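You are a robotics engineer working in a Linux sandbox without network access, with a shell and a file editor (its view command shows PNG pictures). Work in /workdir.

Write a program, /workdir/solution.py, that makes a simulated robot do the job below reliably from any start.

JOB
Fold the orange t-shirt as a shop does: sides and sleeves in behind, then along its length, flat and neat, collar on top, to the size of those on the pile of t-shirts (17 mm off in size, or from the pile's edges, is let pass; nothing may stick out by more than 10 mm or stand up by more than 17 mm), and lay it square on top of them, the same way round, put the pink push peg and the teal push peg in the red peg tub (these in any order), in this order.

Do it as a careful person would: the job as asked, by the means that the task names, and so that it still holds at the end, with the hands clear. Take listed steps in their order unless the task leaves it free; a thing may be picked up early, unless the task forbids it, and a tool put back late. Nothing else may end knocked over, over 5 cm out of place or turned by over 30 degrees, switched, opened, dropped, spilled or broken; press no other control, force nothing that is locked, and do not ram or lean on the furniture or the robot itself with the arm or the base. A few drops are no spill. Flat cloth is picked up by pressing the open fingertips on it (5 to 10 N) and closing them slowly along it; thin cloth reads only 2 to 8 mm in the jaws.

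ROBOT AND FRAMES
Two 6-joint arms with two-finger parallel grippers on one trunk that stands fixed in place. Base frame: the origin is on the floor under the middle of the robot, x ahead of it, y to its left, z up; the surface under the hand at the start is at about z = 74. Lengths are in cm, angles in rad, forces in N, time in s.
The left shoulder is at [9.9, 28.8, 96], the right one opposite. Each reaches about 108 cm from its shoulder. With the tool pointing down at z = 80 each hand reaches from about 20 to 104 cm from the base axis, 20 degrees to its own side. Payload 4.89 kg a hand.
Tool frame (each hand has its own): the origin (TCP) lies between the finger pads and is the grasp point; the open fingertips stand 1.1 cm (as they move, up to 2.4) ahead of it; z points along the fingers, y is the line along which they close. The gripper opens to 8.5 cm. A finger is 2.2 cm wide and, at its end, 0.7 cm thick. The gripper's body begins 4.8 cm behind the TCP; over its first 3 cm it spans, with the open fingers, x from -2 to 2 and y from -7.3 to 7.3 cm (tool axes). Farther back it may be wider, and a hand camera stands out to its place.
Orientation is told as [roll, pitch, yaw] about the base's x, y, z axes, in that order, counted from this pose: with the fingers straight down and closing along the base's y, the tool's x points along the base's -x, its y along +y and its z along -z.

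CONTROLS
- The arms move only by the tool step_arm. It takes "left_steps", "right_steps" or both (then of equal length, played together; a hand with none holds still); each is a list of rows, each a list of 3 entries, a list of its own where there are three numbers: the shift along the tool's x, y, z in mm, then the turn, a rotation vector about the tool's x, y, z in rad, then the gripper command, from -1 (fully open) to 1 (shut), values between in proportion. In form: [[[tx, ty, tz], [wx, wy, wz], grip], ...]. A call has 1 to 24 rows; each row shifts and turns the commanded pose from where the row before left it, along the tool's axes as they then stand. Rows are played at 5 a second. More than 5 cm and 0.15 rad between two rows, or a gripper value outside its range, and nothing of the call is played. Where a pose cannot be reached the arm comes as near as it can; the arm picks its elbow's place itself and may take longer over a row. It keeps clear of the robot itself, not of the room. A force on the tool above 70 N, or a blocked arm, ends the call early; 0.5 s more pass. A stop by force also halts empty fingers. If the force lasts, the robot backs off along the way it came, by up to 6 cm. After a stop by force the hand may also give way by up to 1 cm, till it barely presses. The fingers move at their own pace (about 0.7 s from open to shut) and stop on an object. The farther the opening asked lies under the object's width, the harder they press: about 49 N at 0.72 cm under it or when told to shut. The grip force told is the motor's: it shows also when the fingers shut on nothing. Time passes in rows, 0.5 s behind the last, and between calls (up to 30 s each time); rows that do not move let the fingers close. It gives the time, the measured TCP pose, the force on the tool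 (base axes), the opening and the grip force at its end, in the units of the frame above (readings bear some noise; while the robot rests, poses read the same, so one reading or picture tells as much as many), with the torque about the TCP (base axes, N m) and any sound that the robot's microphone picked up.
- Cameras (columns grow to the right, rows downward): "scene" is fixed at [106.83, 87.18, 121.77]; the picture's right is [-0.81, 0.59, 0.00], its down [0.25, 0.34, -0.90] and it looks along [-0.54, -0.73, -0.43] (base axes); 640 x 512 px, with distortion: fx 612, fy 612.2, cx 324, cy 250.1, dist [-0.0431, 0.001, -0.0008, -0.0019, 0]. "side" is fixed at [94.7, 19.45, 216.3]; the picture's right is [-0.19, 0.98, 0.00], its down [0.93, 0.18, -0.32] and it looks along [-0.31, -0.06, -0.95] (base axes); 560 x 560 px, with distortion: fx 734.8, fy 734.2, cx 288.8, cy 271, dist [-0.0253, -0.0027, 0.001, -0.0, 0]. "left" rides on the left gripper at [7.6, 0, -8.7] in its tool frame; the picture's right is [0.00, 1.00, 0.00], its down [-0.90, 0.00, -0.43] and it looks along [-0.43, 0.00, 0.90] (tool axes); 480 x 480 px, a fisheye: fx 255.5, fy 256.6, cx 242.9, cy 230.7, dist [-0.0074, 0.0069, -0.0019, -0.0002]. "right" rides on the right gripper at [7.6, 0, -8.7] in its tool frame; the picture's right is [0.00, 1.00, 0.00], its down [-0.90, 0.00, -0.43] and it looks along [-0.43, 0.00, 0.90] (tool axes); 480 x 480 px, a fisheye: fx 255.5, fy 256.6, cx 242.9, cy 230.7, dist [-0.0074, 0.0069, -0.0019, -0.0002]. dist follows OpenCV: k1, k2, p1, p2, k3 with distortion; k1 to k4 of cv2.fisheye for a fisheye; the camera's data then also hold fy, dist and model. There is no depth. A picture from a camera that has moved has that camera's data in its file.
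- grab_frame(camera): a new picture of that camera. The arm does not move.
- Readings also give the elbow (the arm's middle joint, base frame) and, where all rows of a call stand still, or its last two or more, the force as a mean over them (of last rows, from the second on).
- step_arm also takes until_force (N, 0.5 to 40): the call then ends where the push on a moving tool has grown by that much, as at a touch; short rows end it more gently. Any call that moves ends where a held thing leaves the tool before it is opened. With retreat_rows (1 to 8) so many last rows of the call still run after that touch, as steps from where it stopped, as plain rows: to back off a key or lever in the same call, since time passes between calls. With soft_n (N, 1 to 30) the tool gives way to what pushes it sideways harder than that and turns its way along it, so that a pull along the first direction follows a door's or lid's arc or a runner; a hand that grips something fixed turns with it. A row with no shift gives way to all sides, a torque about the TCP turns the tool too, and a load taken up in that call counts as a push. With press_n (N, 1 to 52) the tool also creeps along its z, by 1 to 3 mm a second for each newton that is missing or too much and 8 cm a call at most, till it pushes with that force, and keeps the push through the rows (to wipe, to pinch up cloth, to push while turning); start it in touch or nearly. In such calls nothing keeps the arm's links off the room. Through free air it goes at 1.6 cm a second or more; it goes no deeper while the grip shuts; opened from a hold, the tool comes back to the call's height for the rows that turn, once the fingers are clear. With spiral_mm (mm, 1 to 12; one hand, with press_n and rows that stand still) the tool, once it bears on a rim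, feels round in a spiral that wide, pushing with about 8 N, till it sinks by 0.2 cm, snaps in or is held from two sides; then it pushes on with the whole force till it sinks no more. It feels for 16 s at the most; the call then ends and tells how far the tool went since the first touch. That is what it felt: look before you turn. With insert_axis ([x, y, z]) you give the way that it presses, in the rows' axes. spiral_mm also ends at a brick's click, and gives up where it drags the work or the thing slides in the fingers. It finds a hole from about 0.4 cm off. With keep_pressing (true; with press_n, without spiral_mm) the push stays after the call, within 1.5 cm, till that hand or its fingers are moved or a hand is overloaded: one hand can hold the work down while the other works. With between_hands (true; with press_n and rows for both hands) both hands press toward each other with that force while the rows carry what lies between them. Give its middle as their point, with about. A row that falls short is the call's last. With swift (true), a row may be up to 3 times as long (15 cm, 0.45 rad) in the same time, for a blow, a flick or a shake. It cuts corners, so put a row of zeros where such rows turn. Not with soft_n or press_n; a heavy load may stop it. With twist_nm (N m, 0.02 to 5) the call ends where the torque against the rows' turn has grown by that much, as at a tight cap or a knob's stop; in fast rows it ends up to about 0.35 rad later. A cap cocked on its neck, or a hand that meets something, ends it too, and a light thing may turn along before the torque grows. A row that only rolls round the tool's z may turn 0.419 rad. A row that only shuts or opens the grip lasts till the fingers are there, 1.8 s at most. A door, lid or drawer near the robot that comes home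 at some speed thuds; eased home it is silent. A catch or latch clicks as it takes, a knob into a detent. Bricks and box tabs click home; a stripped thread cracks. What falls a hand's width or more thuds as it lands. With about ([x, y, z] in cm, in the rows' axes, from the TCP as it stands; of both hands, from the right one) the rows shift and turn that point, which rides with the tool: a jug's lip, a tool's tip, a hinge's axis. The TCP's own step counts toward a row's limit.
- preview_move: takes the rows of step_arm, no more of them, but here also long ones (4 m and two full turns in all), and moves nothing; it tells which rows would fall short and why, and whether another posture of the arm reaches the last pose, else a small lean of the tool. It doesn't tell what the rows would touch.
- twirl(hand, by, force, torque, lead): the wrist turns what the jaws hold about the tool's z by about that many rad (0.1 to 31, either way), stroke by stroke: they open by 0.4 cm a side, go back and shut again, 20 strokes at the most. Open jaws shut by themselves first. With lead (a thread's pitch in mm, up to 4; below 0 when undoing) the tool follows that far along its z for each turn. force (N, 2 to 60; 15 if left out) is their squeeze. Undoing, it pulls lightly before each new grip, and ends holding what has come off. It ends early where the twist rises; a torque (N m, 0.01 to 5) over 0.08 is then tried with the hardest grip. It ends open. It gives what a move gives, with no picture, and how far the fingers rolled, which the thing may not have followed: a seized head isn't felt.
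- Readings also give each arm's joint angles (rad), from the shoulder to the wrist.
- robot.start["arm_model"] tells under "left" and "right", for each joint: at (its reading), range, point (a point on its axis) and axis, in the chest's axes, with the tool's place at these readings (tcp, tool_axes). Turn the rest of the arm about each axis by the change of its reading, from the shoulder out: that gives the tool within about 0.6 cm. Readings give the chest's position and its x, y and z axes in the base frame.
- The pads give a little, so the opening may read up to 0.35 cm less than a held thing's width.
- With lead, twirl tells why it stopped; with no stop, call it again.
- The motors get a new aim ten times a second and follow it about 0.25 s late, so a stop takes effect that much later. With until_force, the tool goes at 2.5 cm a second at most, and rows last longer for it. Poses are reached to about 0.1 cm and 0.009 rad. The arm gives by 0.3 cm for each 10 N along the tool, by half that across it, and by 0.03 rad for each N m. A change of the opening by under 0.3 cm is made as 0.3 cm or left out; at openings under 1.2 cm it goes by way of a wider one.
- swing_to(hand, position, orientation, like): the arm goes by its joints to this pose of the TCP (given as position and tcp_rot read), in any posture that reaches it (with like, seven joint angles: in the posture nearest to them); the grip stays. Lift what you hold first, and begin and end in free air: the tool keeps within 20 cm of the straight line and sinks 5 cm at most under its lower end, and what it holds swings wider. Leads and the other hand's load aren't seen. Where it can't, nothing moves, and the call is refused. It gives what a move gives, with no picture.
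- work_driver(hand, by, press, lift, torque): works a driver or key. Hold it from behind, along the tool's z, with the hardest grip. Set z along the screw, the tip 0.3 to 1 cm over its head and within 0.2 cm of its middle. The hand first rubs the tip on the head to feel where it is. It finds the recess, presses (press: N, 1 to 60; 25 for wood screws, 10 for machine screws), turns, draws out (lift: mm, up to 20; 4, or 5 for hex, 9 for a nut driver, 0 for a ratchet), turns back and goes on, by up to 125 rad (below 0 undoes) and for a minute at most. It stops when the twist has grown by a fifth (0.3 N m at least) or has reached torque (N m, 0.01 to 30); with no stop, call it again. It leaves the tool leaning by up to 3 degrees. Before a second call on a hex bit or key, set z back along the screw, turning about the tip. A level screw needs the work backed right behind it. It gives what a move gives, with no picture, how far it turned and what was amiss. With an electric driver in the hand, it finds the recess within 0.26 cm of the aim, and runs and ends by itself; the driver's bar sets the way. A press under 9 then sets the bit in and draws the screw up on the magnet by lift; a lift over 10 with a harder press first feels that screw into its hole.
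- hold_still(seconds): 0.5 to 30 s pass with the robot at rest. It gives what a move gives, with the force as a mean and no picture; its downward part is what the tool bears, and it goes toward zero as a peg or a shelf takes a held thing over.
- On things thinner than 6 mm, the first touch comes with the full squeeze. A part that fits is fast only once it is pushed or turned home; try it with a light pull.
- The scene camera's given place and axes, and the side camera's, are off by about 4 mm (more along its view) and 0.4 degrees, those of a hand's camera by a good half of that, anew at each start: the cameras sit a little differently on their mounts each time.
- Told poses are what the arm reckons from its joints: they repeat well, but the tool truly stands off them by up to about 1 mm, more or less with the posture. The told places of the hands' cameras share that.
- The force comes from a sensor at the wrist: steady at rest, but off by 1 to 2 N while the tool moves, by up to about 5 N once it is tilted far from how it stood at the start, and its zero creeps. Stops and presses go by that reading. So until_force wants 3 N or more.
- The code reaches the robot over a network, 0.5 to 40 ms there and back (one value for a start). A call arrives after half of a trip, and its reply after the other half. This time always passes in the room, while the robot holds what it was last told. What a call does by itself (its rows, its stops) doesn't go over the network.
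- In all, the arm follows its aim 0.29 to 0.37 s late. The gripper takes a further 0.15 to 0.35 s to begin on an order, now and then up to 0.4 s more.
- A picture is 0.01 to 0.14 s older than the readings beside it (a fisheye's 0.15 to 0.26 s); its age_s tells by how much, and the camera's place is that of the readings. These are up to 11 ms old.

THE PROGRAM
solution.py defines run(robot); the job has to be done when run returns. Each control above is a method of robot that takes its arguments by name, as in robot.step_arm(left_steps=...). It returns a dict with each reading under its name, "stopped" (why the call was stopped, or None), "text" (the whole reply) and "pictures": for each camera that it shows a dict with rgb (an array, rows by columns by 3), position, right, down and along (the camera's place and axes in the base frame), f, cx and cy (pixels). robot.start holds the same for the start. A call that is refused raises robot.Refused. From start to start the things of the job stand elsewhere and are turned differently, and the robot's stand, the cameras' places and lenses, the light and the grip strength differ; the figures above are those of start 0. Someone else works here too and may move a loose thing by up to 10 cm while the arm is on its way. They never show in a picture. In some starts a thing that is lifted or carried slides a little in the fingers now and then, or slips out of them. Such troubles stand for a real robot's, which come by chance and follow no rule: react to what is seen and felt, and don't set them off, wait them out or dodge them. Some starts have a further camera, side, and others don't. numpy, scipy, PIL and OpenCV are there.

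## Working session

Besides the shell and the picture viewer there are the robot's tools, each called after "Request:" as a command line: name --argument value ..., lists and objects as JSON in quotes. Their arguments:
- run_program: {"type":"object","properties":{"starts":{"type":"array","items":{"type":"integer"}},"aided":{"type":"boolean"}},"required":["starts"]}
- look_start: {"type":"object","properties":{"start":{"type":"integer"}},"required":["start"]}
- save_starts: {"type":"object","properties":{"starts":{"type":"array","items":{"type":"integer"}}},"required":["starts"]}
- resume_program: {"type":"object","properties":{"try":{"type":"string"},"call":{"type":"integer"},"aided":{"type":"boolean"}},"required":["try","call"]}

Start 0 reads:
clock: 0.0
left_position: [52.04, 41.65, 101.5]
left_tcp_rot: [0.0, 0.0, 0.0]
left_force: [0.0, 0.0, 0.0]
left_ft_torque: [0.0, 0.0, 0.0]
left_grip_width: 8.53
left_finger_force: 0.1
left_joint angles: [-0.288, -0.072, 0.0, 1.972, 1.901, 1.571, -0.288]
left_elbow: [3.29, 40.51, 138.4]
right_position: [55.85, -4.86, 104.17]
right_tcp_rot: [0.002, 0.0, -0.002]
right_force: [0.0, 0.0, 0.0]
right_ft_torque: [0.0, 0.0, 0.0]
right_grip_width: 8.53
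right_finger_force: 0.1
right_joint angles: [0.422, 0.295, 0.0, 1.489, 1.785, 1.571, 0.424]
right_elbow: [17.0, -36.3, 136.69]
chest position: [0.0, 0.0, 96.01]
chest axes: [[1.0, -0.0002, 0.0], [0.0002, 1.0, 0.0], [0.0, 0.0, 1.0]]
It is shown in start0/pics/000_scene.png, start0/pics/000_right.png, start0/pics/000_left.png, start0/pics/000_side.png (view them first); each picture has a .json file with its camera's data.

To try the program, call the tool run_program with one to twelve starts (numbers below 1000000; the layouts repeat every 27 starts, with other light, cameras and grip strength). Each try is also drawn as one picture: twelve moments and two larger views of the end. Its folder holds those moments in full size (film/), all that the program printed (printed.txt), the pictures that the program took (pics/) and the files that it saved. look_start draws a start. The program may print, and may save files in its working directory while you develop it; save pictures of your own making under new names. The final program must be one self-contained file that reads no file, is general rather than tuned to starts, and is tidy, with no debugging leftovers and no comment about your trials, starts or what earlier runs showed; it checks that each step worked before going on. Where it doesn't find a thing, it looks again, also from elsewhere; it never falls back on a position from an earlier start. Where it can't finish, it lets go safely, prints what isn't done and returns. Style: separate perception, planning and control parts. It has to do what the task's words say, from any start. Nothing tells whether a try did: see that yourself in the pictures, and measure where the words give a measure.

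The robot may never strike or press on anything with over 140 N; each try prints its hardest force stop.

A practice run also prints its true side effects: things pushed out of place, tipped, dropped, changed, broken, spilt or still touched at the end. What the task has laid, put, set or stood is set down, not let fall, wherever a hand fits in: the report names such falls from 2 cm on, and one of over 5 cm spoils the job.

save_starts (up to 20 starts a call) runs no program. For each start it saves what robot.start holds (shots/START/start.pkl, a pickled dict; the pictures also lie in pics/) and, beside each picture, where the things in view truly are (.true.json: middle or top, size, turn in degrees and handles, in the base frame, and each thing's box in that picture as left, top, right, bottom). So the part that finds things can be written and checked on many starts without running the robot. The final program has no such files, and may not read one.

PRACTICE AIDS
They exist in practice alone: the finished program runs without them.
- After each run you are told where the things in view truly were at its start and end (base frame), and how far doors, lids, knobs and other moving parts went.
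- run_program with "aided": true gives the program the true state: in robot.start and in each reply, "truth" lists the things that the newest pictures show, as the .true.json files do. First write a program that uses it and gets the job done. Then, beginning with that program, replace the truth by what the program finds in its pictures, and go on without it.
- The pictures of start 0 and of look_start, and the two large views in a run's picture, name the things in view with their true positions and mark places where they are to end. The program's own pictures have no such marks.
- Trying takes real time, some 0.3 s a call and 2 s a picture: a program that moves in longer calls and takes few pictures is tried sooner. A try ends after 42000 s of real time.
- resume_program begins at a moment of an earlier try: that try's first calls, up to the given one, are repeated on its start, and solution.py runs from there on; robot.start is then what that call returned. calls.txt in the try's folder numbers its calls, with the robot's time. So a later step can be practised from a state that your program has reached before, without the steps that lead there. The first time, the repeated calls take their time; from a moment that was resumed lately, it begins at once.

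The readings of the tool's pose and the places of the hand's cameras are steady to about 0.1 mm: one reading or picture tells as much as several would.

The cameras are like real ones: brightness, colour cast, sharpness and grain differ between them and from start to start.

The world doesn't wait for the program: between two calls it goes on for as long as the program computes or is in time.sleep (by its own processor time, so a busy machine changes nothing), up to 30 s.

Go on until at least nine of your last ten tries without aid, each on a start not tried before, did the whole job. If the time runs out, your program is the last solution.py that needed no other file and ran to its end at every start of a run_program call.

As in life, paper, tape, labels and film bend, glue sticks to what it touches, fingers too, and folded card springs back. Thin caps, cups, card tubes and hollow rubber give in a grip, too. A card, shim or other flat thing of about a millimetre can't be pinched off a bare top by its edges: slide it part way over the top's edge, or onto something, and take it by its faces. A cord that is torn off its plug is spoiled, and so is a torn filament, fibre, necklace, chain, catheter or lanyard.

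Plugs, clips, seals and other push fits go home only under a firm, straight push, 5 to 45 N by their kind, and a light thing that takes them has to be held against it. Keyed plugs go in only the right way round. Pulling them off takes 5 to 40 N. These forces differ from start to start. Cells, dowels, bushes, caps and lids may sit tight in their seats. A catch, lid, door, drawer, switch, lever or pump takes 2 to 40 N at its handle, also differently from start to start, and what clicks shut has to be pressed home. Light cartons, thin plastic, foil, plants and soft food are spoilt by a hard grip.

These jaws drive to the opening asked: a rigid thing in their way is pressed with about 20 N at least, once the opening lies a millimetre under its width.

```bash
cd /workdir; ls -laR . | head -50; cat start0/pics/*.json; nproc; free -g; python3 -c "import sys,cv2,scipy,numpy;print(sys.version,cv2.__version__,scipy.__version__,numpy.__version__)"; pip list 2>/dev/null
```

```text
.:
total 16
drwxr-xr-x  4 agent agent 4096 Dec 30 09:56 .
drwxr-xr-x 22 root  root  4096 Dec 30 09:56 ..
drwxr-xr-x  2 agent agent 4096 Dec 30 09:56 pics
drwxr-xr-x  3 agent agent 4096 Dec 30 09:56 start0

./pics:
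total 8
drwxr-xr-x 2 agent agent 4096 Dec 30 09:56 .
drwxr-xr-x 4 agent agent 4096 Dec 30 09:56 ..

./start0:
total 12
drwxr-xr-x 3 agent agent 4096 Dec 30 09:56 .
drwxr-xr-x 4 agent agent 4096 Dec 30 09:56 ..
drwxr-xr-x 2 agent agent 4096 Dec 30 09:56 pics

./start0/pics:
total 1432
drwxr-xr-x 2 agent agent   4096 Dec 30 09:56 .
drwxr-xr-x 3 agent agent   4096 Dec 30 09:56 ..
-rw-r--r-- 1 agent agent    273 Jan  1  1970 000_left.json
-rw-r--r-- 1 agent agent 260572 Jan  1  1970 000_left.png
-rw-r--r-- 1 agent agent    269 Jan  1  1970 000_right.json
-rw-r--r-- 1 agent agent 280671 Jan  1  1970 000_right.png
-rw-r--r-- 1 agent agent    275 Jan  1  1970 000_scene.json
-rw-r--r-- 1 agent agent 493171 Jan  1  1970 000_scene.png
-rw-r--r-- 1 agent agent    268 Jan  1  1970 000_side.json
-rw-r--r-- 1 agent agent 398213 Jan  1  1970 000_side.png
{"position": [44.38, 41.56, 110.11], "right": [0.0018, 1.0, -0.0001], "down": [0.9027, -0.0016, 0.4301], "along": [0.4301, -0.0009, -0.9027], "f": 255.5, "cx": 242.9, "cy": 230.7, "fy": 256.6, "dist": [-0.0074, 0.0069, -0.0019, -0.0002], "model": "fisheye", "age_s": 0.194}{"position": [48.29, -4.8, 112.85], "right": [0.0023, 1.0, 0.0008], "down": [0.9025, -0.0024, 0.4306], "along": [0.4306, -0.0003, -0.9025], "f": 255.5, "cx": 242.9, "cy": 230.7, "fy": 256.6, "dist": [-0.0074, 0.0069, -0.0019, -0.0002], "model": "fisheye", "age_s": 0.2}{"position": [106.83, 87.18, 121.77], "right": [-0.8062, 0.5916, 0.0], "down": [0.2525, 0.3441, -0.9044], "along": [-0.535, -0.7291, -0.4268], "f": 612.0, "cx": 324.0, "cy": 250.1, "fy": 612.2, "dist": [-0.0431, 0.001, -0.0008, -0.0019, 0], "model": "radial", "age_s": 0.119}{"position": [94.7, 19.45, 216.3], "right": [-0.1862, 0.9825, 0.0], "down": [0.931, 0.1765, -0.3196], "along": [-0.314, -0.0595, -0.9475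], "f": 734.8, "cx": 288.8, "cy": 271.0, "fy": 734.2, "dist": [-0.0253, -0.0027, 0.001, -0.0, 0], "model": "radial", "age_s": 0.076}2
               total        used        free      shared  buff/cache   available
Mem:               3           0           3           0           0           3
Swap:              0           0           0
3.13.15 (main, Aug  5 2026, 12:25:43) [GCC 15.3.0] 4.12.0 1.16.1 2.3.5
```

View /workdir/start0/pics/000_scene.png

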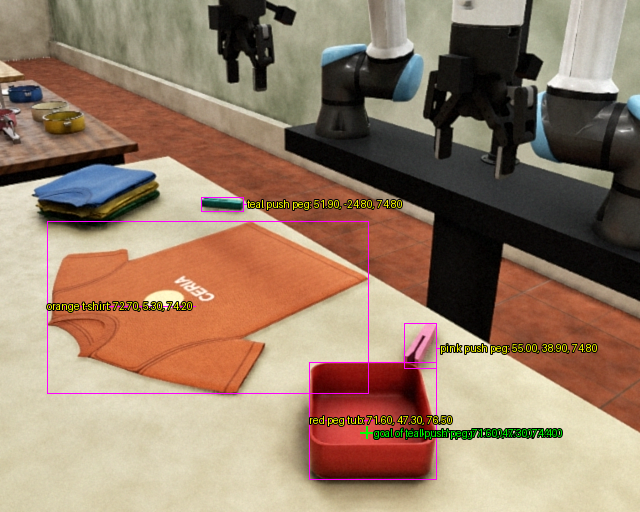

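View /workdir/start0/pics/000_side.png

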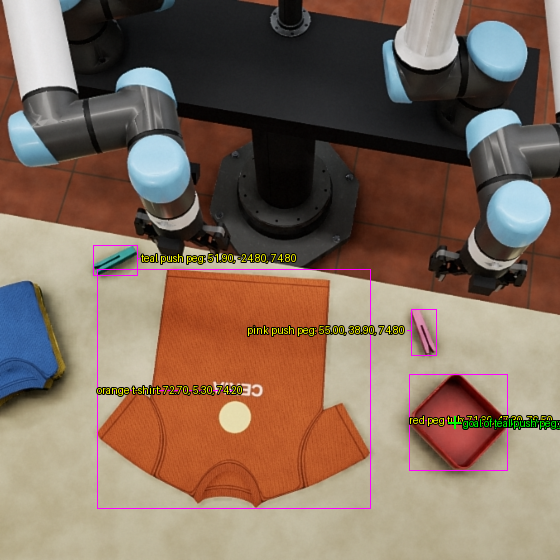

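View /workdir/start0/pics/000_left.png

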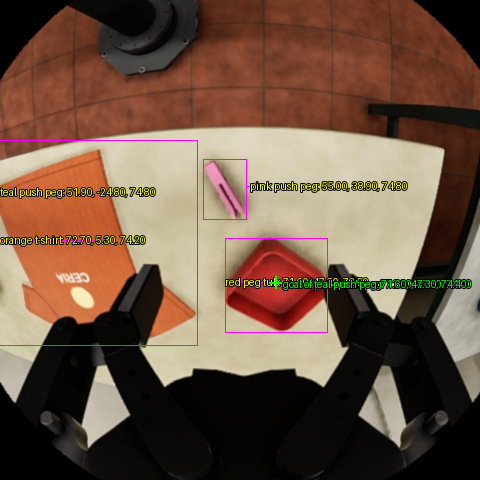

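View /workdir/start0/pics/000_right.png

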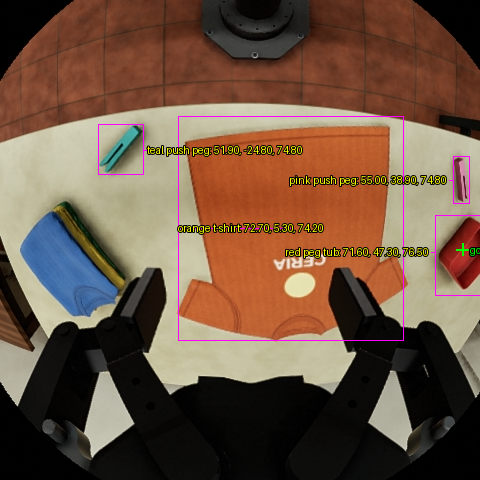

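Request:
save_starts --starts '[0,1,2,3,4,5,6,7,8,9,10,11,12,13]'

```text
shots/0: start.pkl, pics/000_scene.true.json, pics/000_right.true.json, pics/000_left.true.json, pics/000_side.true.json
shots/1: start.pkl, pics/000_scene.true.json, pics/000_right.true.json, pics/000_left.true.json, pics/000_side.true.json
shots/2: start.pkl, pics/000_scene.true.json, pics/000_right.true.json, pics/000_left.true.json, pics/000_side.true.json
shots/3: start.pkl, pics/000_scene.true.json, pics/000_right.true.json, pics/000_left.true.json, pics/000_side.true.json
shots/4: start.pkl, pics/000_scene.true.json, pics/000_right.true.json, pics/000_left.true.json, pics/000_side.true.json
shots/5: start.pkl, pics/000_scene.true.json, pics/000_right.true.json, pics/000_left.true.json, pics/000_side.true.json
shots/6: start.pkl, pics/000_scene.true.json, pics/000_right.true.json, pics/000_left.true.json, pics/000_side.true.json
shots/7: start.pkl, pics/000_scene.true.json, pics/000_right.true.json, pics/000_left.true.json, pics/000_side.true.json
shots/8: start.pkl, pics/000_scene.true.json, pics/000_right.true.json, pics/000_left.true.json, pics/000_side.true.json
shots/9: start.pkl, pics/000_scene.true.json, pics/000_right.true.json, pics/000_left.true.json, pics/000_side.true.json
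shots/10: start.pkl, pics/000_scene.true.json, pics/000_right.true.json, pics/000_left.true.json, pics/000_side.true.json
shots/11: start.pkl, pics/000_scene.true.json, pics/000_right.true.json, pics/000_left.true.json, pics/000_side.true.json
shots/12: start.pkl, pics/000_scene.true.json, pics/000_right.true.json, pics/000_left.true.json, pics/000_side.true.json
shots/13: start.pkl, pics/000_scene.true.json, pics/000_right.true.json, pics/000_left.true.json, pics/000_side.true.json
```

```bash
cd /workdir; ls -R shots | head -40; cat shots/0/pics/*scene.true.json
```

```text
shots:
0
1
10
11
12
13
2
3
4
5
6
7
8
9

shots/0:
pics
start.pkl

shots/0/pics:
000_left.json
000_left.png
000_left.true.json
000_right.json
000_right.png
000_right.true.json
000_scene.json
000_scene.png
000_scene.true.json
000_side.json
000_side.png
000_side.true.json

shots/1:
pics
start.pkl

shots/1/pics:
000_left.json
{"time_s": 0.0, "things": [{"name": "orange t-shirt", "centre": [72.7, 5.3, 74.2], "corners": [[87.1, -18.4, 74.3], [81.1, 31.7, 74.3], [47.7, 19.0, 74.2], [51.7, -14.0, 74.2]], "top_z": 74.8, "own_corners": [[47.7, 19.0, 74.2], [51.7, -14.0, 74.2], [87.1, -18.4, 74.3], [81.1, 31.7, 74.3]], "lies_open": 1.0, "neck": [92.8, 7.7, 74.2], "box": [47, 221, 368, 393]}, {"name": "pink push peg", "centre": [55.0, 38.9, 74.8], "size": [9.0, 2.0, 1.7], "yaw": 28.0, "tilt": 0, "foot_top_z": [74.0, 75.7], "box": [404, 323, 436, 368]}, {"name": "red peg tub", "top": [71.6, 47.3, 74.4], "size": [12.8, 11.8], "yaw": -126.0}, {"name": "teal push peg", "centre": [51.9, -24.8, 74.8], "size": [9.0, 2.0, 1.7], "yaw": -50.0, "tilt": 0, "foot_top_z": [74.0, 75.7], "box": [201, 197, 243, 211]}, {"name": "red peg tub", "centre": [71.6, 47.3, 76.5], "size": [14.0, 13.0, 5.0], "yaw": -126.0, "tilt": 0, "foot_top_z":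 [74.0, 79.0], "box": [309, 362, 436, 479]}]}
```

Request:
save_starts --starts '[14,15,16,17,18,19,20,21,22,23,24,25,26]'

```text
shots/14: start.pkl, pics/000_scene.true.json, pics/000_right.true.json, pics/000_left.true.json, pics/000_side.true.json
shots/15: start.pkl, pics/000_scene.true.json, pics/000_right.true.json, pics/000_left.true.json, pics/000_side.true.json
shots/16: start.pkl, pics/000_scene.true.json, pics/000_right.true.json, pics/000_left.true.json, pics/000_side.true.json
shots/17: start.pkl, pics/000_scene.true.json, pics/000_right.true.json, pics/000_left.true.json, pics/000_side.true.json
shots/18: start.pkl, pics/000_scene.true.json, pics/000_right.true.json, pics/000_left.true.json, pics/000_side.true.json
shots/19: start.pkl, pics/000_scene.true.json, pics/000_right.true.json, pics/000_left.true.json, pics/000_side.true.json
shots/20: start.pkl, pics/000_scene.true.json, pics/000_right.true.json, pics/000_left.true.json, pics/000_side.true.json
shots/21: start.pkl, pics/000_scene.true.json, pics/000_right.true.json, pics/000_left.true.json, pics/000_side.true.json
shots/22: start.pkl, pics/000_scene.true.json, pics/000_right.true.json, pics/000_left.true.json, pics/000_side.true.json
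shots/23: start.pkl, pics/000_scene.true.json, pics/000_right.true.json, pics/000_left.true.json, pics/000_side.true.json
shots/24: start.pkl, pics/000_scene.true.json, pics/000_right.true.json, pics/000_left.true.json, pics/000_side.true.json
shots/25: start.pkl, pics/000_scene.true.json, pics/000_right.true.json, pics/000_left.true.json, pics/000_side.true.json
shots/26: start.pkl, pics/000_scene.true.json, pics/000_right.true.json, pics/000_left.true.json, pics/000_side.true.json
```

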